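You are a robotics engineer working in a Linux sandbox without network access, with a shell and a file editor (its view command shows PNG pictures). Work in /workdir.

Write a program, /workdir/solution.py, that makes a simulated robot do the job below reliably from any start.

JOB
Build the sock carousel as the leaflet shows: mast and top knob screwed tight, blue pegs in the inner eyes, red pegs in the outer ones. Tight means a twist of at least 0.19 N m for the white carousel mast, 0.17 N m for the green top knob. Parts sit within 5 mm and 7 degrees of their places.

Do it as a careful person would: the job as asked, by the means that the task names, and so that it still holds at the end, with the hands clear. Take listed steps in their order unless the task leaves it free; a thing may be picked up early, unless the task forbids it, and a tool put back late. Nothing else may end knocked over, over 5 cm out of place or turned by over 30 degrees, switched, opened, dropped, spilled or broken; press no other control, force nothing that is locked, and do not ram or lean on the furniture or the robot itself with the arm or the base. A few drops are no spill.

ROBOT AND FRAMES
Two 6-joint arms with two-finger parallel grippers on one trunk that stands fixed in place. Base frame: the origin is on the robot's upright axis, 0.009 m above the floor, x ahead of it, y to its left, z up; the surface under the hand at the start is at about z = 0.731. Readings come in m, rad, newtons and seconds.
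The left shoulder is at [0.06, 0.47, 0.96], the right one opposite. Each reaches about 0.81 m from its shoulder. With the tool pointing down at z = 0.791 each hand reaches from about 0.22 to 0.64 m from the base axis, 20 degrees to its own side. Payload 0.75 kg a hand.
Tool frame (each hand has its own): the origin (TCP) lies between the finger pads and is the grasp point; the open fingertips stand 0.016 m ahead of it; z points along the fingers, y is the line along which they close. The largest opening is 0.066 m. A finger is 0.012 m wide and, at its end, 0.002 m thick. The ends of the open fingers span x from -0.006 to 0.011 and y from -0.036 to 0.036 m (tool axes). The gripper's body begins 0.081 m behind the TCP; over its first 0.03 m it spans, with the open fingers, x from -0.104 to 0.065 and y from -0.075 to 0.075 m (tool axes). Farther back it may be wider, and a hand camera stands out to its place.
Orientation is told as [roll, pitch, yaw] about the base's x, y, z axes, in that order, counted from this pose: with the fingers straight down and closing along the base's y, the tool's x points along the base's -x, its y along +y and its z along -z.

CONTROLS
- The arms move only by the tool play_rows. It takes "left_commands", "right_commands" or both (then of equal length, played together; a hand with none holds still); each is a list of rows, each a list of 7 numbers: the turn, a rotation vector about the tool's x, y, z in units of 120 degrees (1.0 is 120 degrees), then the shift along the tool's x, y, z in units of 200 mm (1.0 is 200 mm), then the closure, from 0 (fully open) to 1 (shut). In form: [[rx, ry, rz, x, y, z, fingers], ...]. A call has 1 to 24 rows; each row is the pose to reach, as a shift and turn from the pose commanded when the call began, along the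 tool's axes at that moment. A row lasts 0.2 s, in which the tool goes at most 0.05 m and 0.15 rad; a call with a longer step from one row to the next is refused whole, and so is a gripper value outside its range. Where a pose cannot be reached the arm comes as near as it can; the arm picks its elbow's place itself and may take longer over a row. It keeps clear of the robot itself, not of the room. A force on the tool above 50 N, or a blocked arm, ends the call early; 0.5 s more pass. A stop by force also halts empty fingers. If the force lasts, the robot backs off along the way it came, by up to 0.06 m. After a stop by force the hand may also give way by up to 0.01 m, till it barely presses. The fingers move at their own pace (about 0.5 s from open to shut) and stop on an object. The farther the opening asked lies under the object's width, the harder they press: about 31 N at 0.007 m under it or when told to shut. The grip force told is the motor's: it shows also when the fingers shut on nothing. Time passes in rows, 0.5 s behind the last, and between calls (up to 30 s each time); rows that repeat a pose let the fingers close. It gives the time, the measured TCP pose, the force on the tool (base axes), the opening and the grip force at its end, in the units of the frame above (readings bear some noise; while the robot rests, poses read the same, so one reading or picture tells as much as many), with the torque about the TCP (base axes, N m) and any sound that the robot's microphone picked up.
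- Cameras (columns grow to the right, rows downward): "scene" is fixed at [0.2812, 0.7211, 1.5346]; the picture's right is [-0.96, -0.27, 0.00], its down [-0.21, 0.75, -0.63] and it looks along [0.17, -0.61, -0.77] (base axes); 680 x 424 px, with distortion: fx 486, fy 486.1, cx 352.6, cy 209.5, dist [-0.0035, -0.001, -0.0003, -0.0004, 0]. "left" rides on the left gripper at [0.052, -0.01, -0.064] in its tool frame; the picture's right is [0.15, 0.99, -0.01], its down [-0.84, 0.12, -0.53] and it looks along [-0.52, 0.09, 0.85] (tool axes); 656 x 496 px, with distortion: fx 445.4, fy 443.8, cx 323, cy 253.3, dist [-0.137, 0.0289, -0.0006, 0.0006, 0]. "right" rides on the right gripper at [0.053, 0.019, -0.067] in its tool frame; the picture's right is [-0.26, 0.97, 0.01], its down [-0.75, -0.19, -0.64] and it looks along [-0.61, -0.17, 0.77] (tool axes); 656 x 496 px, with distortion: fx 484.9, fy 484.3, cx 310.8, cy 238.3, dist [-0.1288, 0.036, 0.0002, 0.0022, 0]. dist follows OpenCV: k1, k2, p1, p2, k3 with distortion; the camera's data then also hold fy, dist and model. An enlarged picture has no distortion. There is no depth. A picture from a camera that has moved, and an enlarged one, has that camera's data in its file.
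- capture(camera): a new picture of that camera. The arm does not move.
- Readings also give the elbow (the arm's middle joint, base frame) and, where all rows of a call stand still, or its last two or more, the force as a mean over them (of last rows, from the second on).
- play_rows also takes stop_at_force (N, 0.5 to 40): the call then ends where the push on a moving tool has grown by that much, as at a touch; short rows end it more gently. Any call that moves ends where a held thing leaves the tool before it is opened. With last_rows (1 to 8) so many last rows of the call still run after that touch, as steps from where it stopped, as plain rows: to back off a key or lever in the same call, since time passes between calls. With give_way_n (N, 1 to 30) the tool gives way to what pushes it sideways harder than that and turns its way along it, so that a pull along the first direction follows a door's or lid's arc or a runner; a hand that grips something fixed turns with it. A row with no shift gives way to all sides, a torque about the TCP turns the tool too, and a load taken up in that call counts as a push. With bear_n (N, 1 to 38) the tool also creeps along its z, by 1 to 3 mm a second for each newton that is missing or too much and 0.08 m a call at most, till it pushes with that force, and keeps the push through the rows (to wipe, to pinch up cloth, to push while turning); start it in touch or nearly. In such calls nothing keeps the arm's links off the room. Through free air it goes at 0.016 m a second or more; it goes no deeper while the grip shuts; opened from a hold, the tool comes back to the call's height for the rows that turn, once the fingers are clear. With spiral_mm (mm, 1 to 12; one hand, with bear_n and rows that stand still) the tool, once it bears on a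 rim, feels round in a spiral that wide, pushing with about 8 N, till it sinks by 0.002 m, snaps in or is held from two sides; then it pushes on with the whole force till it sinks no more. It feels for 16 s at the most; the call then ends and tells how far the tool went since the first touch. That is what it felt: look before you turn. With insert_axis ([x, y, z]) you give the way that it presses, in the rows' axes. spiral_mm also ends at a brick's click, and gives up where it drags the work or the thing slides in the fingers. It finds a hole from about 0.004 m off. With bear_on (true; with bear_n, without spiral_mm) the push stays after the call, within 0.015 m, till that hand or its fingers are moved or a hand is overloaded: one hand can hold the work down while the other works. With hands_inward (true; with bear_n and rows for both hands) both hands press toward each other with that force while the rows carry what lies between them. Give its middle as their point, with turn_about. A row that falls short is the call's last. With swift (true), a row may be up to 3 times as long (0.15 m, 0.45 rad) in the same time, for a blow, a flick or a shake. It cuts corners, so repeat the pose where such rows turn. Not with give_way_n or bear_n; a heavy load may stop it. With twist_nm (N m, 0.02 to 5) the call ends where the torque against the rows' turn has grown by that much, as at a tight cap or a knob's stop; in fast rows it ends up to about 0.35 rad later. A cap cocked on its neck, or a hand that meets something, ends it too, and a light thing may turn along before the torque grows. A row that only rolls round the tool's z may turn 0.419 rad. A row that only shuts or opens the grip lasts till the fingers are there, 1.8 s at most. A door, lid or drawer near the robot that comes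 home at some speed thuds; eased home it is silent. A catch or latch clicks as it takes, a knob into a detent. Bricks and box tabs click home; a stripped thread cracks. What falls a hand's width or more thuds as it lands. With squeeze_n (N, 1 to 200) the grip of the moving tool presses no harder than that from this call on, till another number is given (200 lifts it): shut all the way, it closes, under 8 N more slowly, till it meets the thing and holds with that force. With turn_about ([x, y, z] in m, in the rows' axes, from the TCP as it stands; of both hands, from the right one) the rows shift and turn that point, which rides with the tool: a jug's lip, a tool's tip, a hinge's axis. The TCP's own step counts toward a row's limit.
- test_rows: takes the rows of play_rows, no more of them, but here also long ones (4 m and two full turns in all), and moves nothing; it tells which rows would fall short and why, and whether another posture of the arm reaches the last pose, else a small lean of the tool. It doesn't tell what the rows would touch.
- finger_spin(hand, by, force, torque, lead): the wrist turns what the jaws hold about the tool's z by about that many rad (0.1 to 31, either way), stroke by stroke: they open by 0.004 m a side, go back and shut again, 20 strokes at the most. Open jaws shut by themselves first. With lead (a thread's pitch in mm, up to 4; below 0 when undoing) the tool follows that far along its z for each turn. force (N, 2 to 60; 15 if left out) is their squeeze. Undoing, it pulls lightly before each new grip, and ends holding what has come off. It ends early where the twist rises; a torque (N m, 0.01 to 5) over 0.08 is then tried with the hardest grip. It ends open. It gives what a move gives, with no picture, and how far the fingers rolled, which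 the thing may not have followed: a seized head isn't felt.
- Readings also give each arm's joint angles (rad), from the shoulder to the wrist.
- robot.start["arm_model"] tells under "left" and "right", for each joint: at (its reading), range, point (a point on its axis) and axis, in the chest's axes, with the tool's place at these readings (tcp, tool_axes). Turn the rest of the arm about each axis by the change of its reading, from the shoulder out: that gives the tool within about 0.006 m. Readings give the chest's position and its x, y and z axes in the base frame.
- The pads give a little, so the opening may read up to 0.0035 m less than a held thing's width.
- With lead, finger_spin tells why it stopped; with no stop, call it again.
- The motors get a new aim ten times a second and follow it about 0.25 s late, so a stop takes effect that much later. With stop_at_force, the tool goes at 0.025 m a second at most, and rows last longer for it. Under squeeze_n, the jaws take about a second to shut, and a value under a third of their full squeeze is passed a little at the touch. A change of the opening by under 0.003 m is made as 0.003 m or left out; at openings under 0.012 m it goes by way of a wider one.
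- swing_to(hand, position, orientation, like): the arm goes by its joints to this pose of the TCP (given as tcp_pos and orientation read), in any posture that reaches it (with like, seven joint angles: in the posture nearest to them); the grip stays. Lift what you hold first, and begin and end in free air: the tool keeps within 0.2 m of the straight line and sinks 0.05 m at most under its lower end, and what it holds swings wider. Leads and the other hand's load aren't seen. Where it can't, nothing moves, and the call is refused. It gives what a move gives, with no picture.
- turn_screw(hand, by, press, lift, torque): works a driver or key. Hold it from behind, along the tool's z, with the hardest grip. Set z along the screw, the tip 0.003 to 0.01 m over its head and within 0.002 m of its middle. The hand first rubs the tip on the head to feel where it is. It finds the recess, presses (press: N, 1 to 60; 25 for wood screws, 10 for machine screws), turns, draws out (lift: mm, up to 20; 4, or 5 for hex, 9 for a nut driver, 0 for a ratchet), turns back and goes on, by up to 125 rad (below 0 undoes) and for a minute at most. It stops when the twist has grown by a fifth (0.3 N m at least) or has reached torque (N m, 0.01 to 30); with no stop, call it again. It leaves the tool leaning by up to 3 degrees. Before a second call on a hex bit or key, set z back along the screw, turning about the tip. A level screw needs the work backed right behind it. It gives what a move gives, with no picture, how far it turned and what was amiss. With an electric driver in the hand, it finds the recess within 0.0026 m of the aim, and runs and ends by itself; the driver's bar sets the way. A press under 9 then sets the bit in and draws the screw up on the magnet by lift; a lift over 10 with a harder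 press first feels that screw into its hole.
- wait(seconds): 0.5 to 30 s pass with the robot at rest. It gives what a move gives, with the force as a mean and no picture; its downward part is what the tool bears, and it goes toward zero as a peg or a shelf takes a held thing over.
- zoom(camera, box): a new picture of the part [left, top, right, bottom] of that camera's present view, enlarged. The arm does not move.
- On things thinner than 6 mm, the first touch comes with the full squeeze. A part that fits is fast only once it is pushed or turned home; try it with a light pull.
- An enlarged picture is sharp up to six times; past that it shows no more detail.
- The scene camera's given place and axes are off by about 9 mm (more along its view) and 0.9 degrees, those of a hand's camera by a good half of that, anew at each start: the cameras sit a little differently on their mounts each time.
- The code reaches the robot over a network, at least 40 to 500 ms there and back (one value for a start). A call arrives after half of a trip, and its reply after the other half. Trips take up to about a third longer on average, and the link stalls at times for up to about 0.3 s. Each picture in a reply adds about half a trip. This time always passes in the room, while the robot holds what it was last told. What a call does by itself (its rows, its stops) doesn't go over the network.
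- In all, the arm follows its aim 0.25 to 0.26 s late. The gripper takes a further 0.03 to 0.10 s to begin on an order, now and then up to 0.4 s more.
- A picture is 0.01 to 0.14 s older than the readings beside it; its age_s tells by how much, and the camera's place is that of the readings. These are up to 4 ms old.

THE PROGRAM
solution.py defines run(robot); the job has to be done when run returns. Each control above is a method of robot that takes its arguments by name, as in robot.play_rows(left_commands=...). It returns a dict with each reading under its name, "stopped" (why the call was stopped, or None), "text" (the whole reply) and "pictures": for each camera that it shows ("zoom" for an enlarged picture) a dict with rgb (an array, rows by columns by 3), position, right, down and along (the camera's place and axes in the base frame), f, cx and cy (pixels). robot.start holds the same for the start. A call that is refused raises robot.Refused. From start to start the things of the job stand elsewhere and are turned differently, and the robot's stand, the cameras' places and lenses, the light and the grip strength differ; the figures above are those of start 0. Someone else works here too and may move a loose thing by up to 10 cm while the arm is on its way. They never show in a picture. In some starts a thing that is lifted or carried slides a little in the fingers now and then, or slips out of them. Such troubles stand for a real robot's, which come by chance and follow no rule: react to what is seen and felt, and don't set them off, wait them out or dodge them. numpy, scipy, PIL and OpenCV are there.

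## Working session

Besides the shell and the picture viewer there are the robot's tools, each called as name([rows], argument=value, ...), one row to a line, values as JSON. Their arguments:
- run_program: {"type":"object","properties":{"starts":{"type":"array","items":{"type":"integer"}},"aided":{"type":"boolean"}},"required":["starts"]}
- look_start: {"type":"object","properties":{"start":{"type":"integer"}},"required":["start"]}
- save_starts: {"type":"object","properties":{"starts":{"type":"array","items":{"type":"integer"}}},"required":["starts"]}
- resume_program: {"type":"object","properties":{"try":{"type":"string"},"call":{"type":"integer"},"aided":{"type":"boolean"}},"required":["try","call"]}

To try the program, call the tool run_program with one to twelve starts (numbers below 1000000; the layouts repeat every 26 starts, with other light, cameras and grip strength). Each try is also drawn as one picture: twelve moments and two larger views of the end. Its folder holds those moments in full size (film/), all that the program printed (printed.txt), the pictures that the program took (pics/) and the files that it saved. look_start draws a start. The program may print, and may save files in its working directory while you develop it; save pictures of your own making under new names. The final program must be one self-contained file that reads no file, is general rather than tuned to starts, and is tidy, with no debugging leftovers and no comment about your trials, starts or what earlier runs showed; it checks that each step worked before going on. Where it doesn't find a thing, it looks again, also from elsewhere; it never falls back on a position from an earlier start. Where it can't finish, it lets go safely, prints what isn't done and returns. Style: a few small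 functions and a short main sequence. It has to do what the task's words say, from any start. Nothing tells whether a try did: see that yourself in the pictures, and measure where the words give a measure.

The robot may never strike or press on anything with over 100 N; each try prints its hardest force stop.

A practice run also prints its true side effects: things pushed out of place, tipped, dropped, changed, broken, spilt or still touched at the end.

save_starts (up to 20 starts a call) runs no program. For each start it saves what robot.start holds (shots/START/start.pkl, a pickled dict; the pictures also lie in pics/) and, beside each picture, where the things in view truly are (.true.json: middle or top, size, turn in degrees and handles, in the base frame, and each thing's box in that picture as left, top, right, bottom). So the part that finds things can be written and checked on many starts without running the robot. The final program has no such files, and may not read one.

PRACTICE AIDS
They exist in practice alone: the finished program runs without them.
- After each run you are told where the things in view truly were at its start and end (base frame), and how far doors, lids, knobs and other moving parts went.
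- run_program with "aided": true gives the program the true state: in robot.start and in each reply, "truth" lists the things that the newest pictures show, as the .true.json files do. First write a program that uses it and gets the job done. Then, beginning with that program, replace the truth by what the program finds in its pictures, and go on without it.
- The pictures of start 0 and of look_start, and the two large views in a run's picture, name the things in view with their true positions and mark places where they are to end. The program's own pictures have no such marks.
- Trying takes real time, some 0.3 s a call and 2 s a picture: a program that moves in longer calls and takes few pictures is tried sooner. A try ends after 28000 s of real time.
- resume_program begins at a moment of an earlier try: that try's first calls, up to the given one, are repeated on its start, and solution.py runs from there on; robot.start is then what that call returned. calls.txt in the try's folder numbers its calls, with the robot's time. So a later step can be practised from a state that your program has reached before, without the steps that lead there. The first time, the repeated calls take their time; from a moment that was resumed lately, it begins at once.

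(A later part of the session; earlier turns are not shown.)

```bash
cd /workdir && wc -l src/*.py && ls runs | tail -5
```

```text
  130 src/10_geometry.py
   63 src/20_picture.py
  132 src/30_shapes.py
   39 src/32_parts.py
   45 src/33_job.py
   94 src/35_fit.py
   94 src/40_calibrate.py
  167 src/45_find.py
  129 src/50_hand.py
  124 src/55_bench.py
  137 src/60_stock.py
  177 src/65_plan.py
  325 src/70_act.py
   73 src/90_main.py
 1729 total
032_start12
033_start12
034_start12
035_start12
036_start12
```

```bash
cd /workdir && cat src/10_* src/20_* src/30_* src/32_* src/33_*
```

```text
"""Builds the sock carousel: mast, collar, hub, four arms, knob, blue pegs, red pegs.

The arms first calibrate themselves from their own pictures. Every part is then found by its
colour, measured by fitting its shape to close pictures, and checked once it has been put on.
"""
import contextlib
import copy
import itertools
from collections import namedtuple

import cv2
import numpy as np
from scipy import ndimage, sparse
from scipy.optimize import least_squares
from scipy.sparse.csgraph import connected_components
from scipy.spatial.distance import cdist
from scipy.spatial.transform import Rotation

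# ---------------------------------------------------------------- geometry

MM = 0.001
DEG = np.pi / 180
X, Y, Z = np.eye(3)
DOWN = np.diag([-1.0, 1.0, -1.0])
inv, norm = np.linalg.inv, np.linalg.norm
random = np.random.default_rng(0)


class Failed(Exception):
    """A step did not work."""


def unit(v):
    return v / np.maximum(norm(v, axis=-1, keepdims=True), 1e-12)


def rot(vectors):
    vectors = np.array(vectors, float)
    return Rotation.from_rotvec(vectors.reshape(-1, 3)).as_matrix().reshape(vectors.shape + (3,))


def rotvec(poses):
    return Rotation.from_matrix(poses[..., :3, :3]).as_rotvec()


def frame(axes=np.eye(3), origin=(0, 0, 0)):
    pose = np.zeros(np.broadcast_shapes(np.shape(axes)[:-2], np.shape(origin)[:-1]) + (4, 4))
    pose[..., :3, :3], pose[..., :3, 3], pose[..., 3, 3] = axes, origin, 1
    return pose


def shift(vectors):
    return frame(origin=vectors)


def turn(axis, angles):
    return frame(rot(np.multiply.outer(angles, axis)))


def about(point, motion):
    return shift(point) @ motion @ shift(-point)


def apply(poses, points):
    if np.ndim(points) == 1:
        return poses[..., :3, :3] @ points + poses[..., :3, 3]
    return points @ poses[..., :3, :3].swapaxes(-1, -2) + poses[..., None, :3, 3]


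def heading(vectors):
    return np.arctan2(vectors[..., 1], vectors[..., 0])


def wrap(angle, period=2 * np.pi):
    return (angle + period / 2) % period - period / 2


def angle_between(a, b):
    return np.arctan2(norm(np.cross(a, b), axis=-1), np.sum(a * b, -1))


def blend(a, b, shares):
    step = inv(a) @ b
    return a @ shift(np.multiply.outer(shares, step[:3, 3])) @ turn(rotvec(step), shares)


def combinations(*choices):
    return [grid.ravel() for grid in np.meshgrid(*choices, indexing="ij")]


# ---------------------------------------------------------------- the arms' kinematics

SHOULDER = {"left": np.array([0.06, 0.47, 0.96]), "right": np.array([0.06, -0.47, 0.96])}
MIRROR = {"left": np.array([-1, 1, 1, -1, 1, -1]), "right": np.ones(6)}
JOINT_AXES = np.array([Z, Y, Y, Z, Y, Z])
LINKS = np.array([0 * Z, [0.05955, 0, 0.3], 0.3 * Z, 0 * Z, 0 * Z, 0.1998 * Z])
JOINT_MIN = np.array([-1.6, -1.2, 0.42, -2.8, 0.2, -2.9])
JOINT_MAX = np.array([1.6, 1.18, 2.95, 2.8, 2.13, 2.9])


def chain(side, q):
    """The frames at the far ends of an arm's six links."""
    frames = [shift(SHOULDER[side])]
    for axis, link, angles in zip(JOINT_AXES, LINKS, np.moveaxis(q, -1, 0)):
        frames.append(frames[-1] @ turn(axis, angles) @ shift(link))
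    return frames[1:]


def forward(side, q):
    return chain(side, q)[-1]


def inverse(side, poses):
    """Elbow-up joint angles; for a pose out of reach the elbow comes out straight."""
    wrist = apply(poses, -LINKS[5]) - SHOULDER[side]
    out, up, span, upper = norm(wrist[..., :2], axis=-1), wrist[..., 2], norm(wrist, axis=-1), norm(LINKS[1])
    cosine = (upper ** 2 + span ** 2 - LINKS[2, 2] ** 2) / (2 * upper * span)
    lean = np.arctan2(out, up) - np.arccos(np.clip(cosine, -1, 1))
    fore = np.arctan2(out - upper * np.sin(lean), up - upper * np.cos(lean))
    hand = (turn(Y, -fore) @ turn(Z, -heading(wrist)) @ poses)[..., :3, :3]
    lean = lean - np.arctan2(LINKS[1, 0], LINKS[1, 2])
    return np.stack([heading(wrist), lean, fore - lean, heading(hand[..., 2]), angle_between(hand[..., 2], Z),
                     np.arctan2(hand[..., 2, 1], -hand[..., 2, 0])], -1)


def joint_room(q):
    """How far the joints are from their nearest limit."""
    return np.minimum(q - JOINT_MIN, JOINT_MAX - q).min(-1)


# ---------------------------------------------------------------- pictures

def ramp(value, low, high):
    return np.clip((value - low) / (high - low), 0, 1)


def chroma(rgb):
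    return np.diff(np.log(rgb.astype(np.float32) + 8), axis=-1)


def sample(image, pixels):
    """The image's values at a 2-D array of pixel positions."""
    return cv2.remap(image, pixels.astype(np.float32), None, cv2.INTER_LINEAR, borderMode=cv2.BORDER_REPLICATE)


class Picture:
    """A hand camera's picture, free of distortion, with the readings it was taken at."""

    def __init__(self, hand, data):
        self.hand, self.joints, self.gap = hand, hand.motor_joints(), hand.gap
        self.lens = np.array([[data["f"], 0, data["cx"]], [0, data.get("fy", data["f"]), data["cy"]], [0, 0, 1]])
        self.rgb = np.ascontiguousarray(data["rgb"])
        if np.any(data.get("dist", 0)):
            self.rgb = cv2.undistort(self.rgb, self.lens, np.array(data["dist"], float))
        self.size = np.array(self.rgb.shape[1::-1])
        self.place()

    def place(self):
        self.tool = forward(self.hand.side, self.joints + self.hand.offsets)
        self.camera = self.tool @ self.hand.mount
        self.covers = fingers(self.tool, self.gap - 1.5 * MM)

    def project(self, points):
        image = apply(inv(self.camera), points) @ self.lens.T
        return image[..., :2] / np.maximum(image[..., 2:], 1e-3)

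    def shows(self, points, border=3):
        pixels = self.project(points)
        return np.all((pixels > border) & (pixels < self.size - 1 - border), axis=-1)

    def unhidden(self):
        """1 where the hand's own fingers are not in the way."""
        mask = np.ones(self.rgb.shape[:2], np.uint8)
        for body in self.covers:
            edges = body.to_world(body.shape.edges[:, 0])
            pixels = self.project(np.r_[edges, edges - 15 * MM * body.axis])
            cv2.fillConvexPoly(mask, cv2.convexHull(pixels[abs(pixels).max(1) < 3e4].astype(np.int32)), 0)
        return cv2.erode(mask, np.ones((9, 9))).astype(np.float32)

    def likeness(self, colour, rgb):
        """From 0 to 1: how much these pixel values look like that colour."""
        green, blue = np.moveaxis(chroma(rgb) - self.hand.colour_cast, -1, 0)
        if colour == "red":
            return ramp(-green, 0.6, 0.85)
        if colour == "blue":
            return ramp(blue, 0.1, 0.3) * ramp(green, -0.05, 0.1)
        if colour == "green":
            return ramp(green, 0.05, 0.25) * ramp(-blue, -0.08, 0.04)
        if colour == "white":
            return ramp(np.hypot(green, 0.6 * blue), 0.22, 0.12) * ramp(rgb[..., 1] * 1.0, 90, 140)
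        return ramp(rgb.max(-1) * 1.0, 120, 80) * ramp(np.hypot(green, 0.6 * blue), 0.3, 0.18)


# ---------------------------------------------------------------- shapes

class Loft:
    """A solid, or a hole, through rounded rectangles stacked along z.

    A section is (z, corner radius, half length, half width, centre x, centre y) in mm.
    """

    def __init__(self, *sections, hole=False, coloured=True):
        self.sections = np.array([np.pad(s, (0, 6 - len(s))) for s in sections], float) * MM
        self.hole, self.coloured = hole, coloured
        z, radius, length, width, x, y = self.sections.T[:, :, None]
        steps = 2 if not radius.any() else 4 if length.any() else 17
        angle = (np.arange(4)[:, None] + np.linspace(0, 1, steps)).ravel() * np.pi / 2
        rings = np.stack([x + radius * np.cos(angle) + length * np.repeat([1, -1, -1, 1], steps),
                          y + radius * np.sin(angle) + width * np.repeat([1, 1, -1, -1], steps),
                          z + 0 * angle], -1)
        self.rings = rings[:, norm(rings - np.roll(rings, 1, 1), axis=2).max(0) > 1e-9]

    def distance(self, points):
        """About the distance from the surface, below 0 inside."""
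        heights, z = self.sections[:, 0], points[..., 2]
        radius, length, width, x, y = (np.interp(z, heights, c) if np.ptp(c) else c[0] for c in self.sections.T[1:])
        dx, dy = abs(points[..., 0] - x) - length, abs(points[..., 1] - y) - width
        side = np.hypot(np.maximum(dx, 0), np.maximum(dy, 0)) + np.minimum(np.maximum(dx, dy), 0) - radius
        return np.maximum(side, np.maximum(heights[0] - z, z - heights[-1]) - self.hole * MM)

    def edges(self):
        """Rows of (point, tangent, one face's normal, the other face's normal) along the mesh's edges."""
        rings, ahead = self.rings, np.roll(self.rings, -1, 1)
        normals = unit(np.cross(ahead[1:] - rings[:-1], rings[1:] - ahead[:-1])) * (-1 if self.hole else 1)
        cap = np.broadcast_to(Z, (1,) + rings.shape[1:])
        around = np.stack([rings, ahead - rings, np.r_[-cap, normals], np.r_[normals, cap]], 2)
        along = np.stack([rings[:-1], np.diff(rings, axis=0), np.roll(normals, 1, 1), normals], 2)
        edges = np.r_[around.reshape(-1, 4, 3), along.reshape(-1, 4, 3)]
        counts = np.ceil(norm(edges[:, 1], axis=1) / (1.5 * MM) - 1e-3).astype(int)
        edges = np.repeat(edges, counts, axis=0)
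        edges[:, 0] += edges[:, 1] * np.concatenate([(np.arange(n) + 0.5) / n for n in counts if n])[:, None]
        edges[:, 1] = unit(edges[:, 1])
        return edges


class Shape:
    """Solids less holes, at their nominal size."""

    def __init__(self, *lofts):
        self.lofts = lofts
        edges = [loft.edges() for loft in lofts]
        owner = np.repeat(np.arange(len(lofts)), [len(e) for e in edges])
        edges = np.vstack(edges)
        outward = 0.2 * MM * unit(edges[:, 2] + edges[:, 3])
        exposed = (self.distance(edges[:, 0] + outward) > 0) & (self.distance(edges[:, 0] - outward) < 0)
        self.edges = edges[exposed]
        self.coloured = np.array([loft.coloured for loft in lofts])[owner[exposed]]
        self.low, self.high = self.edges[:, 0].min(0), self.edges[:, 0].max(0)
        points = random.uniform(self.low - 9 * MM, self.high + 9 * MM, (6000, 3))
        depth = self.distance(points)
        coloured = np.min([loft.distance(points) for loft in lofts if loft.coloured], 0) < 0
        self.inside = points[(depth < -MM) & coloured][:100]
        self.around = points[(depth > 3 * MM) & (depth < 8 * MM)][:100]
        self.core = self.inside.mean(0)

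    def distance(self, points):
        distance = np.min([loft.distance(points) for loft in self.lofts if not loft.hole], 0)
        return np.max([distance] + [-loft.distance(points) for loft in self.lofts if loft.hole], 0)

    def blocks(self, starts, steps):
        """Which of the segments from starts to starts + steps pass through the shape."""
        bounds = (np.array([self.low, self.high])[:, None] - starts) / (steps + 1e-12)
        enter, leave = np.maximum(bounds.min(0).max(1), 0), np.minimum(bounds.max(0).min(1), 1)
        blocked = enter < leave
        if blocked.any():
            shares = np.linspace(enter[blocked], leave[blocked], 48, axis=1)[..., None]
            blocked[blocked] = (self.distance(starts[blocked, None] + shares * steps[blocked, None]) < -0.12 * MM).any(1)
        return blocked


class Body:
    """A shape of some colour and scale at a pose in the base frame."""

    def __init__(self, shape, colour, pose, scale=1.0):
        self.shape, self.colour, self.pose, self.scale = shape, colour, pose, scale
        self.share = 0.0

    def point(self, x=0.0, y=0.0, z=0.0):
        return self.to_world(np.array([x, y, z]) * MM)

    def to_world(self, points):
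        return apply(self.pose, points * self.scale)

    def to_local(self, points):
        return apply(inv(self.pose), points) / self.scale

    def place(self, poses):
        """Poses given on the shape, in the base frame."""
        return self.pose @ frame(poses[..., :3, :3], poses[..., :3, 3] * self.scale)

    def at(self, pose):
        return Body(self.shape, self.colour, pose, self.scale)

    @property
    def core(self):
        return self.to_world(self.shape.core)

    @property
    def upright(self):
        return self.axis[2] > 0.95

    @property
    def axis(self):
        return self.pose[:3, 2]

    @property
    def yaw(self):
        return heading(self.pose[:3, 0])

    def distance(self, points):
        return self.shape.distance(self.to_local(points)) * self.scale

    def overlaps(self, other):
        return np.mean(other.distance(self.to_world(self.shape.inside)) < 0) > 0.15

    def blocks(self, starts, ends):
        starts = self.to_local(starts)
        return self.shape.blocks(starts, self.to_local(ends) - starts)


def displace(bodies, motion):
    for body in bodies:
        body.pose = motion @ body.pose


SOCKET, INNER_EYE, OUTER_EYE = 19.6, 55.4, 108.4
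FOOT = Shape(Loft((0, 75), (10, 75), (16, 67.9), (26.1, 16), (32, 16)),
             Loft((32, 4), (43, 4), (44, 3), coloured=False))
MAST = Shape(Loft((0, 12.2), (0.4, 12.6), (131, 12.6), (131, 17), (135, 17)),
             Loft((135, 6), (179, 6), (181, 4), (191, 4), (192, 3), coloured=False))
COLLAR = Shape(Loft((0, 15.4), (0.6, 16), (8.4, 16), (9, 15.4)),
               Loft((0, 7.6), (1.2, 6.4), (7.8, 6.4), (9, 7.6), hole=True))
HUB = Shape(Loft(*[(z, r, 27.1, 27.1) for z, r in ((0, 0), (0.6, 1.3), (1.9, 1.9), (26.1, 1.9), (27.4, 1.3), (28, 0))]),
            Loft((0, 6.4), (28, 6.4), hole=True),
            *[Loft(*[(z, 0, 6.25, 6.25, *(SOCKET * way[:2])) for z in (4, 28)], hole=True) for way in (X, Y, -X, -Y)])
ARM = Shape(Loft((-3, 0, 4.6, 4.6), (0, 0, 6, 6), (22, 0, 6, 6)),
            Loft(*[(z, 0, 52, 5.95, 46.05) for z in (22, 31)]),
            *[Loft((22, 13.5, 0, 0, x), (31, 13.5, 0, 0, x)) for x in (INNER_EYE, OUTER_EYE)],
            *[Loft((22, 9.05, 0, 0, x), (29.7, 9.05, 0, 0, x), (31, 10.4, 0, 0, x), hole=True)
              for x in (INNER_EYE, OUTER_EYE)])
KNOB = Shape(Loft((0, 27), (2.4, 27), (3, 26.4), (3, 14.7), (19.6, 14.5), (22.7, 12)))
PEG = Shape(Loft((0, 0, 4.1, 2.9), (8, 0, 4.1, 4.7), (25.7, 0, 4.1, 4.7), (49, 0, 4.1, 6.95)),
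            Loft((49, 6.5), (51, 8.45), (60.1, 8.45), (60.1, 11.8), (69, 11.8), (71, 9.8)))
TRAY = Loft((-4, 8, 143, 93), (1, 8, 143, 93))
PEG_TRAY = Shape(TRAY, Loft((0, 16, 0, 0, 98, -60), (34, 16, 0, 0, 98, -60)),
                 *[Loft((54, 13, 0, 0, x, y), (64, 13, 0, 0, x, y)) for x in (-103, -13) for y in (-72, -24, 24, 72)])
ARM_TRAY = Shape(TRAY, *[Loft((0, r, 11 - r, 0, x, y), (20, r, 11 - r, 0, x, y))
                         for x in (-123, -73, -23, 27) for r, y in ((11, 57), (2, -22))])
LEAFLET = Shape(Loft((-12, 0, 260, 200), (12, 0, 260, 200)))
TRUNK = Shape(Loft((0, 0, 160, 700), (850, 0, 160, 700)), *[Loft((0, 70, 0, 0, 60, y), (990, 70, 0, 0, 60, y)) for y in (-470, 470)])
FINGERTIPS = np.array([3.5, 0, 16]) * MM


def finger(sign, gap=0.0):
    return Loft((-45, 0, 22.5, 11.1, -2, sign * (gap / 2 + 17.6)), (16, 0, 4.95, 0.75, 3.55, sign * (gap / 2 + 0.6)))


FINGERS = {sign: Shape(finger(sign)) for sign in (1, -1)}


def fingers(tool, gap):
    return [Body(shape, "black", tool @ shift(sign * gap / 2 * Y)) for sign, shape in FINGERS.items()]


# ---------------------------------------------------------------- the leaflet's steps, and ways to grip each part

Step = namedtuple("Step", "name shape colour base seats depth rise", defaults=[0])
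Grip = namedtuple("Grip", "pose width cost")
QUARTERS, ALL_ROUND = turn(Z, np.arange(0, 360, 90) * DEG), turn(Z, np.arange(0, 360, 15) * DEG)
ROLLED = [turn(X, roll * DEG) @ way for roll in range(0, 360, 90) for way in QUARTERS[::2]]
SYMMETRY = {FOOT: ALL_ROUND, MAST: ALL_ROUND, COLLAR: np.r_[ALL_ROUND, ALL_ROUND @ about(4.5 * MM * Z, turn(X, np.pi))],
            HUB: QUARTERS, ARM: QUARTERS[:1], KNOB: ALL_ROUND, PEG: ALL_ROUND}


def offset(x, z):
    return shift(np.array([x, 0, z]) * MM)


# A part slides in by the depth; by the rise it then still has to be screwed or pressed home.
STEPS = [Step("white mast", MAST, "white", FOOT, [offset(0, 32)], 6 * MM, rise=6 * MM),
         Step("black collar", COLLAR, "black", MAST, [offset(0, 135)], 57 * MM),
         Step("green hub", HUB, "green", MAST, [offset(0, 144)], 48 * MM),
         Step("white arms", ARM, "white", HUB, QUARTERS @ offset(SOCKET, 6) @ turn(Y, 1.5 * DEG), 25 * MM),
         Step("green knob", KNOB, "green", HUB, [offset(0, 39.5)], 2 * MM, rise=9 * MM),
         Step("blue pegs", PEG, "blue", ARM, [offset(INNER_EYE, -29.1)], 45 * MM, rise=15 * MM),
         Step("red pegs", PEG, "red", ARM, [offset(OUTER_EYE, -29.1)], 45 * MM, rise=15 * MM)]
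COUNT = {MAST: 1, COLLAR: 1, HUB: 1, ARM: 4, KNOB: 1, PEG: 4}


def grips(x, z, width, pitches, turns=QUARTERS[:1], cost=0.0):
    """Grips across the part's y at that point. At a pitch above 0 the camera looks from lower down and sees more."""
    return [Grip(offset(x, z) @ turned @ turn(Y, -pitch * DEG) @ frame(DOWN), width * MM,
                 cost + abs(pitch - 10) / 60 + ramp(-pitch, 0, 30)) for pitch in pitches for turned in turns]


STEEP, FLAT, UNDER = [-45, -35, -25, -12, 0, 10, 18, 25, 31, 37, 45], [-105, -90, -75, -60, 60, 75, 90, 105], [*range(120, 250, 20)]
GRIPS = {MAST: grips(0, 128, 34, STEEP) + grips(0, 100, 25.2, FLAT + [-125, -45, 45, 125]) + grips(0, 65, 25.2, FLAT, cost=1.5),
         COLLAR: grips(0, 7, 32, STEEP + FLAT),
         HUB: grips(0, 15, 58, STEEP + FLAT + UNDER),
         ARM: grips(2, 29, 12, STEEP + FLAT) + grips(2, 29, 12, STEEP + FLAT, QUARTERS[2:3], 0.7)
         + grips(0, 8, 12, UNDER, QUARTERS, 2) + grips(26, 26.5, 10.5, (-30, 0, 30), ROLLED, 4) + grips(82, 26.5, 10.5, (-30, 0, 30), ROLLED, 6),
         KNOB: grips(0, 12, 29, STEEP + FLAT) + grips(0, 1.5, 54, FLAT + UNDER, cost=2),
         PEG: grips(0, 66.5, 23.6, STEEP + FLAT) + grips(0, 55, 17, FLAT + UNDER, cost=1.5) + grips(0, 22, 9, FLAT + UNDER, cost=3)}
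DRAG_GRIPS = grips(0, 33, 32, STEEP + [60])
SPIN_GRIPS = grips(26, 25, 12, (-15, 0, 15), QUARTERS[::2])
PRESS_GRIPS = grips(0, 67.5, 23.6, STEEP)
PAD = np.array([3.5, 0, 12]) * MM
```

```bash
cd /workdir && cat src/35_* src/40_* src/45_*
```

```text
# ---------------------------------------------------------------- fitting shapes to pictures

Match = namedtuple("Match", "share count")


def outline(body, picture, covers):
    """The body's edges that the picture can show: their numbers, and which of them border on another colour."""
    eye, edges = picture.camera[:3, 3], body.shape.edges
    facing = np.einsum("nj,nkj->nk", body.to_local(eye) - edges[:, 0], edges[:, 2:]) > 0
    contour = facing[:, 0] != facing[:, 1]
    crease = facing.all(1) & (np.sum(edges[:, 2] * edges[:, 3], 1) < 0.82)
    chosen = np.flatnonzero(contour | crease)
    chosen = chosen[picture.shows(body.to_world(edges[chosen, 0]))]
    begin, end = picture.project(body.to_world(edges[chosen, 0] + np.multiply.outer([0, 1.3 * MM], edges[chosen, 1])))
    lengths = np.minimum(norm(end - begin, axis=1), 3)
    chosen = chosen[np.unique(lengths.cumsum() // max(2.5, lengths.sum() / 700), return_index=True)[1]]
    for cover in covers:
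        chosen = chosen[~cover.blocks(body.to_world(edges[chosen, 0]), eye)]
    beside = body.to_world(edges[chosen, 0] + 0.7 * MM * unit(edges[chosen, 2] + edges[chosen, 3]))
    free = ~np.any([cover.blocks(6 * beside - 5 * eye, eye) for cover in {body, *covers} if cover.colour == body.colour], 0)
    return chosen, contour[chosen] & free & body.shape.coloured[chosen]


def find_edges(body, picture, chosen, border, reach):
    """Seeks each edge in the picture. Gives points, normals, offsets along them and strengths from 0 to 1."""
    edges = body.shape.edges[chosen]
    points, (tangents, outward) = body.to_world(edges[:, 0]), [edges[:, 1], edges[:, 2] + edges[:, 3]] @ body.pose[:3, :3].T
    sight = points - picture.camera[:3, 3]
    normals = unit(np.cross(tangents, sight))
    normals *= np.sign(np.sum(normals * outward, 1, keepdims=True) + 1e-9)
    pixel = norm(sight, axis=1) / picture.lens[0, 0]
    step = np.maximum(0.7 * pixel, reach / 10)[:, None]
    offsets = np.arange(-24, 25) * step
    line = points[:, None] + offsets[..., None] * normals[:, None]
    rgb = np.mean([sample(picture.rgb, picture.project(line + (k * pixel[:, None] * tangents)[:, None]))
                   for k in (-1.5, 0, 1.5)], 0)
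    slope = norm(ndimage.gaussian_filter1d(rgb, 1.0, axis=1, order=1), axis=2)
    slope /= np.sqrt(rgb.mean((1, 2))[:, None] + 20)
    alike = picture.likeness(body.colour, rgb)
    leaves = np.roll(alike, 3, 1) * (1 - 0.75 * np.roll(alike, -3, 1))
    strength = slope / (slope + 0.4) * np.where(border[:, None], 0.1 + 0.9 * leaves, 0.5)
    strength *= (slope >= np.roll(slope, 1, 1)) & (slope > np.roll(slope, -1, 1))
    near = np.exp(-0.5 * (offsets / np.maximum(reach, 1.5 * pixel[:, None])) ** 2)
    rows, best = np.arange(len(points)), 3 + (strength ** 2 * near)[:, 3:-3].argmax(1)
    before, peak, after = (slope[rows, best + k] for k in (-1, 0, 1))
    between = np.clip((after - before) / (2 * np.maximum(2 * peak - before - after, 1e-6)), -0.5, 0.5)
    return points, normals, offsets[rows, best] + between * step[:, 0], strength[rows, best], pixel


def fit(bodies, pictures, others=(), reach=3 * MM, slack=(0.1, 0.1, 0.1, 0.01, 0.01, 0.01, 0)):
    """Moves the bodies as one until their edges lie on those in the pictures.

    slack tells how far the first may be off: in turn about its axes, in place along the base's axes, and in scale.
    Returns the share of their border that was found, and a count of all edges found less those missed.
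    """
    lead, total, slack = bodies[0], np.zeros(7), np.array(slack) + 1e-7
    covers = [*bodies, *(other for other in others if other not in bodies)]
    for stage, reach in enumerate(np.geomspace(reach, 0.25 * MM, 8)):
        if stage % 3 == 0:
            seen = [(body, p, *outline(body, p, covers + p.covers)) for body in bodies for p in pictures]
            seen = [view for view in seen if len(view[2])]
            if sum(view[3].sum() for view in seen) < 12:
                return Match(0.0, 0.0)
        points, normals, offsets, strength, pixel = map(np.concatenate, zip(*[find_edges(*view, reach) for view in seen]))
        pivot = lead.core
        effect = np.c_[np.cross(points - pivot, normals) @ lead.pose[:3, :3], normals, np.sum((points - pivot) * normals, 1)]
        noise, move = np.maximum(0.6 * reach, 0.8 * pixel), np.zeros(7)
        for _ in range(5):
            weight = (strength / noise / (1 + ((offsets - effect @ move) / noise) ** 2 / 2)) ** 2 / (1 + len(points) / 60)
            move = np.linalg.solve(effect.T * weight @ effect + np.diag(slack ** -2),
                                   effect.T @ (weight * offsets) - total / slack ** 2)
        total += move
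        lead.scale *= 1 + move[6]
        displace(bodies, frame(rot(lead.pose[:3, :3] @ move[:3]), pivot + move[3:6]) @ shift(-lead.core))
    on_edge = (abs(offsets - effect @ move) < np.maximum(0.4 * MM, 1.2 * pixel)) & (strength > 0.18)
    return Match(on_edge[np.concatenate([view[3] for view in seen])].mean(), np.sum(on_edge - 0.35))


def best_fit(bodies, pictures, others, slack, pivot):
    """Fits from several beginnings, turned about the pivot, until the bodies fit well; returns the best share."""
    lead, begin, trials = bodies[0], bodies[0].pose, []
    for reach, spread in [(1.2, 0), (4, 0), (12, 0)] + [(5, 1)] * 7:
        error = spread * random.normal(0, slack)
        motion = about(pivot, frame(rot(begin[:3, :3] @ error[:3]), 0.5 * error[3:6]))
        displace(bodies, motion @ begin @ inv(lead.pose))
        match = fit(bodies, pictures, others, reach * MM, slack)
        trials.append((match.count * (1 - 0.05 * spread), match.share, lead.pose))
        _, share, pose = max(trials, key=lambda trial: trial[0])
        if share > 0.75 and len(trials) > 1:
            break
    displace(bodies, pose @ inv(lead.pose))
    return share


# ---------------------------------------------------------------- self-calibration

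PARKED = np.array([-0.2, -0.6, 2.0, 0, 1.5, 0])
SURVEY = np.array([[-0.3, -0.4, 2.0, 0.0, 1.7, -1.3], [0.3, -0.1, 1.6, -0.1, 1.6, -1.5],
                   [1.1, -0.2, 2.0, -0.8, 0.7, -2.1], [0.9, 0.0, 1.8, -0.8, 1.8, -1.1],
                   [0.8, 0.4, 1.0, 0.0, 1.8, -1.0], [0.4, -0.3, 1.9, -0.1, 1.9, 0.1],
                   [0.9, -0.3, 1.9, 0.0, 1.5, 0.4], [0.5, 0.2, 1.3, 0.1, 2.0, 0.8],
                   [1.0, 0.7, 0.6, 0.1, 1.4, 1.4], [0.7, -0.2, 2.0, 0.7, 1.2, 0.6],
                   [0.3, -0.5, 2.3, 0.8, 0.6, 2.1], [-0.2, 0.2, 1.4, 0.7, 1.6, 2.2]])


def fingertips_in_camera(pictures):
    """Where one hand's open fingers end, from the mean of its pictures, in which only they are sharp."""
    mean = copy.copy(pictures[0])
    mean.rgb, mean.covers = np.mean([picture.rgb for picture in pictures], 0).astype(np.uint8), []
    jaws = Body(Shape(finger(1, mean.gap / MM), finger(-1, mean.gap / MM)), "black", mean.tool)
    fit([jaws], [mean], reach=8 * MM, slack=(0, 0, 0, 0.01, 0.01, 0.01, 0))
    found = fit([jaws], [mean], slack=(0.005, 0.005, 0.005, 0.01, 0.01, 0.01, 0)).share
    return apply(inv(mean.camera), jaws.to_world(FINGERTIPS)), 0.4 * MM if found > 0.75 else 1.0


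def features(picture):
    hsv = cv2.cvtColor(cv2.GaussianBlur(picture.rgb, (0, 0), 2), cv2.COLOR_RGB2HSV)
    dark = ((hsv[..., 2] < 110) & (hsv[..., 1] < 70) | (hsv[..., 2] < 40)).astype(np.uint8)
    dark = cv2.dilate(cv2.morphologyEx(dark, cv2.MORPH_OPEN, np.ones((15, 15))), np.ones((21, 21)))
    sift = cv2.SIFT_create(1500, contrastThreshold=0.015, enable_precise_upscale=True)
    keys, words = sift.detectAndCompute(cv2.cvtColor(picture.rgb, cv2.COLOR_RGB2GRAY), 1 - dark)
    return np.array([key.pt for key in keys]), np.sqrt(words / words.sum(1, keepdims=True))


def feature_tracks(pictures):
    """Spots seen in three pictures or more: each sighting's picture, spot and direction in the camera."""
    pixels, words = zip(*map(features, pictures))
    flat = [(spots - p.lens[:2, 2]) / p.lens.diagonal()[:2] for p, spots in zip(pictures, pixels)]
    first = np.cumsum([0] + [len(spots) for spots in flat])
    links = []
    for i, j in itertools.combinations(range(len(pictures)), 2):
        apart = 1 - words[i] @ words[j].T
        best, two = apart.argmin(1), np.partition(apart, 1, axis=1)
        a = np.flatnonzero((two[:, 0] < 0.6 * two[:, 1]) & (apart.argmin(0)[best] == np.arange(len(best))))
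        if len(a) >= 16:
            agree = cv2.findEssentialMat(flat[i][a], flat[j][best[a]], np.eye(3), cv2.RANSAC, 0.999, 0.002)[1]
            if agree is not None and agree.sum() >= 14:
                links.append(np.c_[a + first[i], best[a] + first[j]][agree.ravel() > 0])
    links = np.vstack(links)
    graph = sparse.coo_matrix((np.ones(len(links)), links.T), (first[-1], first[-1]))
    spot = connected_components(graph, directed=False)[1]
    keep = np.bincount(spot)[spot] >= 3
    shot = np.repeat(np.arange(len(pictures)), np.diff(first))
    directions = unit(np.c_[np.vstack(flat), np.ones(first[-1])])
    return shot[keep], np.unique(spot[keep], return_inverse=True)[1], directions[keep]


def triangulate(pictures, tracks, weights):
    """The spots' places, and the angle by which each sighting misses its spot."""
    shot, spot, directions = tracks
    cameras = np.array([picture.camera for picture in pictures])[shot]
    rays, origins = np.einsum("nij,nj->ni", cameras[:, :3, :3], directions), cameras[:, :3, 3]
    across = np.eye(3) - rays[:, :, None] * rays[:, None, :]
    total = sparse.csr_matrix((weights ** 2, (spot, np.arange(len(spot)))))
    places = np.linalg.solve((total @ across.reshape(-1, 9)).reshape(-1, 3, 3) + 1e-12 * np.eye(3),
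                             (total @ np.einsum("nij,nj->ni", across, origins))[..., None])[..., 0]
    return places, unit(places[spot] - origins) - rays


def calibrate(hands, pictures):
    """Finds the joint offsets and camera mounts that make all pictures agree; returns the spots seen."""
    tracks = feature_tracks(pictures)
    tips = [fingertips_in_camera([p for p in pictures if p.hand is hand]) for hand in hands]
    spread = np.array([0.018, 0.006, 0.006, 0.04, 0.02, 0.04, 0.006, 0.006, 0.006, 0.004, 0.004, 0.008])

    def misses(errors):
        for hand, error in zip(hands, errors.reshape(-1, 12) * spread):
            hand.offsets, hand.mount = error[:6], hand.told_mount @ frame(rot(error[6:9]), error[9:])
        for picture in pictures:
            picture.place()
        return triangulate(pictures, tracks, weights)[1]

    def residuals(errors):
        sightings = (misses(errors) * weights[:, None]).ravel() / tolerance
        ends = [(apply(hand.mount, tip) - FINGERTIPS) / doubt for hand, (tip, doubt) in zip(hands, tips)]
        return np.concatenate([sightings, errors, *ends])

    best, weights = np.zeros(12 * len(hands)), np.ones(len(tracks[0]))
    for tolerance in (0.05, 0.02, 0.01, 0.005, 0.002, 0.001, 0.001):
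        for _ in range(3):
            weights = 1 / (1 + (norm(misses(best), axis=1) / (2 * tolerance)) ** 2)
        best = least_squares(residuals, best, max_nfev=3).x
    miss = norm(misses(best), axis=1)
    if np.median(miss) > 0.002:
        raise Failed("the hand cameras' pictures do not agree")
    return triangulate(pictures, tracks, weights)[0][np.bincount(tracks[1], miss < 0.0015) >= 3]


# ---------------------------------------------------------------- finding things on the table

VOXEL = 3 * MM
CORNER, GRID = np.array([0.12, -0.72]), (210, 480)
CELLS = CORNER + VOXEL * np.moveaxis(np.indices(GRID), 0, -1)
RESTS = {FOOT: [Z], MAST: [Z, (1, 0, 0.03), (1, 0, 0.25), (1, 0, -0.2)], COLLAR: [Z, X, X + Z],
         HUB: [Z, -Z, X, (0.5, 0, 1), (0.5, 0, -1)], KNOB: [Z, -Z, (0.8, 0, -0.59), (0.5, 0, 1)],
         ARM: [Z, (-0.15, 0, 1), (0.2, 0, 1), -Z, (0, 1, 0.33), (0, -1, 0.33), (0.25, 0, -1), (-0.25, 0, -1)],
         PEG: [Z, -Z, (1, 0, 0.14), (1, 0, -0.25), (1, 0, 0.6)]}


def grid_to_picture(picture, height):
    cell = np.array([[0, VOXEL, CORNER[0]], [VOXEL, 0, CORNER[1]], [0, 0, height], [0, 0, 1]])
    return picture.lens @ (inv(picture.camera) @ cell)[:3]


def top_view(picture, image, height):
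    """The image as it falls on the level grid at that height."""
    return cv2.warpPerspective(image.astype(np.float32, copy=False), grid_to_picture(picture, height), GRID[::-1],
                               flags=cv2.INTER_LINEAR | cv2.WARP_INVERSE_MAP)


def look_up(grid, cells):
    return grid.ravel()[np.ravel_multi_index(np.moveaxis(cells, -1, 0), grid.shape, mode="clip")]


def cells_of(places):
    return np.rint(places / VOXEL).astype(int)


def colour_votes(pictures, colour, heights, table, sheets):
    """For each voxel, the share of the pictures that show the colour there, with the table and no sheet behind it."""
    masks, floor = [], np.c_[CELLS[table], np.full(table.sum(), heights[0])]
    for p in pictures:
        alike, behind = p.likeness(colour, p.rgb), np.float32(table)
        for sheet in sheets:
            behind[table] *= ~sheet.blocks(floor, p.camera[:3, 3])
        votes = alike * cv2.warpPerspective(behind, grid_to_picture(p, heights[0]), p.size)
        masks.append(np.float32(np.dstack([votes, votes + 1 - alike]) * p.unhidden()[..., None]))
    sums = (sum(top_view(p, mask, height) for p, mask in zip(pictures, masks)) for height in heights)
    return np.dstack([total[..., 0] / np.maximum(total[..., 1], 3) for total in sums])


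def tippings(model):
    """The ways in which a part may lie, with its core at the origin."""
    for up in unit(np.array(RESTS[model.shape], float)):
        yield turn(unit(np.cross(up, Z) + 1e-6 * X), angle_between(up, Z)) @ shift(-model.shape.core * model.scale)


def templates(model):
    """The poses in which a part is sought, each with the number of places to try it at."""
    for tipped in tippings(model):
        if abs(tipped[2, 2]) > 0.999 and model.shape not in (HUB, ARM):
            yield tipped, 2500
        else:
            yield from ((pose, 250) for pose in turn(Z, np.arange(0, 360, 7.5) * DEG) @ tipped)


def guesses(model, pictures, heights, table, known):
    """Yields, spot by spot, the poses in which the model fills the voxels of its colour, the best ones first."""
    sheets = [body for body in known if body.shape is LEAFLET and body.colour == model.colour]
    votes, origin = colour_votes(pictures, model.colour, heights, table, sheets), np.r_[CORNER, heights[0]]

    def clear(body):
        cells = np.argwhere(votes > 0.2)
        votes[tuple(cells[body.distance(origin + cells * VOXEL) < 4 * MM].T)] = 0.2

    def score(cells):
        return look_up(votes, cells).mean(-1) @ [1, -0.7]

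    for body in known:
        clear(body)
    places = random.permutation(np.argwhere(ndimage.binary_dilation(votes > 0.6) & table[..., None]))[:30000]
    trials = []
    for pose, count in templates(model):
        probes = cells_of(model.at(pose).to_world(np.array([model.shape.inside, model.shape.around])))
        lowest = model.at(pose).to_world(model.shape.edges[:, 0])[:, 2].min()
        odds = 0.05 * (pose[2, 2] > 0.95) - 0.15 * ramp(places[:, 2] * VOXEL + lowest, 9 * MM, 30 * MM)
        odds -= places[:, 2] * VOXEL + lowest < -3 * MM
        best = np.argsort(-score(places[:, None, None] + probes[:, :12]) - odds)[:count]
        values = score(places[best, None, None] + probes) + odds[best]
        trials += [(value, place, pose, probes) for value, place in zip(values, places[best]) if value > 0.15]
    trials.sort(key=lambda trial: -trial[0])
    for value, place, _, probes in trials:
        if score(place + probes) > value - 0.1:
            poses = [shift(origin + at * VOXEL) @ pose for other, at, pose, _ in trials
                     if other > value - 0.25 and norm(at - place) < 5]
            yield poses
            clear(model.at(poses[0]))


def distinct(model, poses):
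    """The model in the first few of these poses that are turned clearly apart."""
    axes, bodies = [0, 2] if model.shape is ARM else [2], []
    for pose in poses:
        if len(bodies) < 6 and all(norm((pose - body.pose)[:3, axes]) > 0.7 for body in bodies):
            bodies.append(model.at(pose))
    return bodies


def find(model, count, pictures, heights, table, known):
    """Up to so many things like the model."""
    found = []
    for poses in itertools.islice(guesses(model, pictures, heights, table, known), count + 5):
        bodies = distinct(model, poses)
        near = sorted((p for p in pictures if p.shows(bodies[0].core)), key=lambda p: norm(p.camera[:3, 3] - bodies[0].core))
        shares, counts = np.array([fit([body], near[:8], known + found, 5 * MM) for body in bodies]).T
        best = np.argmax(shares + 0.2 * counts / max(counts.max(), 100) + [0.03 * body.upright for body in bodies])
        bodies[best].share = shares[best]
        if shares[best] > 0.35 and not any(bodies[best].overlaps(body) for body in found):
            found.append(bodies[best])
        if sum(body.share > 0.5 for body in found) == count:
            break
    return sorted(found, key=lambda body: -body.share)[:count]


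def plan_view(pictures, height):
    """The logarithm of the table's colours as seen from straight above."""
    views = np.array([top_view(p, np.dstack([np.log(cv2.blur(p.rgb, (3, 3)) + 8.0), p.unhidden()]), height) for p in pictures])
    return np.ma.median(np.ma.array(views, mask=np.repeat(views[..., 3:] < 0.99, 4, -1)), 0).filled(0)[..., :3]


def find_table(view, foot):
    """For each cell, how far it lies within the top that the foot stands on."""
    warmth = cv2.blur(view[..., 0] - view[..., 2], (3, 3))
    around = abs(norm(CELLS - foot.point()[:2], axis=2) - 0.09 * foot.scale) < 5 * MM
    labels = ndimage.label(ndimage.binary_opening(warmth > 0.55 * np.median(warmth[around]), iterations=3))[0]
    top = ndimage.binary_fill_holes(labels == 1 + np.bincount(labels[around], minlength=2)[1:].argmax())
    top = ndimage.minimum_filter(ndimage.maximum_filter(top, 25), 25)
    return VOXEL * (ndimage.distance_transform_edt(top) - ndimage.distance_transform_edt(~top))


def find_tray(view, region, shape, foot):
    """The tray whose rim lies best on the edges in that region."""
    edges = np.minimum(norm([ndimage.gaussian_gradient_magnitude(view[..., k], 1) for k in range(3)], axis=0), 0.1)
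    turns, scores = turn(Z, np.arange(-45, 46) * DEG), []
    for rim in apply(turns, TRAY.rings[0] * foot.scale * 0.97):
        kernel = cv2.polylines(np.zeros((141, 141)), [np.int32(np.rint(rim[:, 1::-1] / VOXEL + 70))], True, 1)
        scores.append(cv2.filter2D(edges * region, -1, kernel / kernel.sum(), borderType=cv2.BORDER_CONSTANT))
    k, i, j = np.unravel_index(np.argmax(scores), np.shape(scores))
    return Body(shape, "brown", shift(np.r_[CELLS[i, j], foot.point()[2]]) @ turns[k], foot.scale)


def find_leaflet(spots):
    """The slanted sheet behind the work, as a slab through the spots of its print."""
    spots = spots[np.all((spots > [0.45, -0.5, 0.74]) & (spots < [0.95, 0.5, 1.05]), axis=1)]
    if len(spots) < 8:
        return []
    a, b, c = spots[np.random.default_rng(0).integers(len(spots), size=(3, 300))]
    normals = unit(np.cross(b - a, c - a) + 1e-9)
    on_plane = abs(normals @ spots.T - np.sum(normals * a, 1, keepdims=True)) < 3 * MM
    spots = spots[on_plane[on_plane.sum(1).argmax()]]
    normal = np.linalg.svd(spots - spots.mean(0))[2][2]
    level = unit(np.cross(Z, normal))
    axes = np.c_[level, np.cross(normal, level), normal]
    middle = axes @ ((spots @ axes).min(0) + (spots @ axes).max(0)) / 2
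    return [Body(LEAFLET, "white", frame(axes, middle))]


def white_balance(hand, pictures, leaflet):
    paper = leaflet.to_world(np.stack(np.meshgrid(*[np.linspace(-0.08, 0.08, 12)] * 2, [0]), -1)[:, :, 0])
    rgb = np.vstack([sample(p.rgb, p.project(paper))[p.shows(paper)] for p in pictures if p.hand is hand])
    rgb = rgb[(rgb.min(1) > 130) & (rgb.max(1) < 250)]
    if len(rgb) > 40:
        hand.colour_cast = np.clip(np.median(chroma(rgb), 0), -0.2, 0.2)
```

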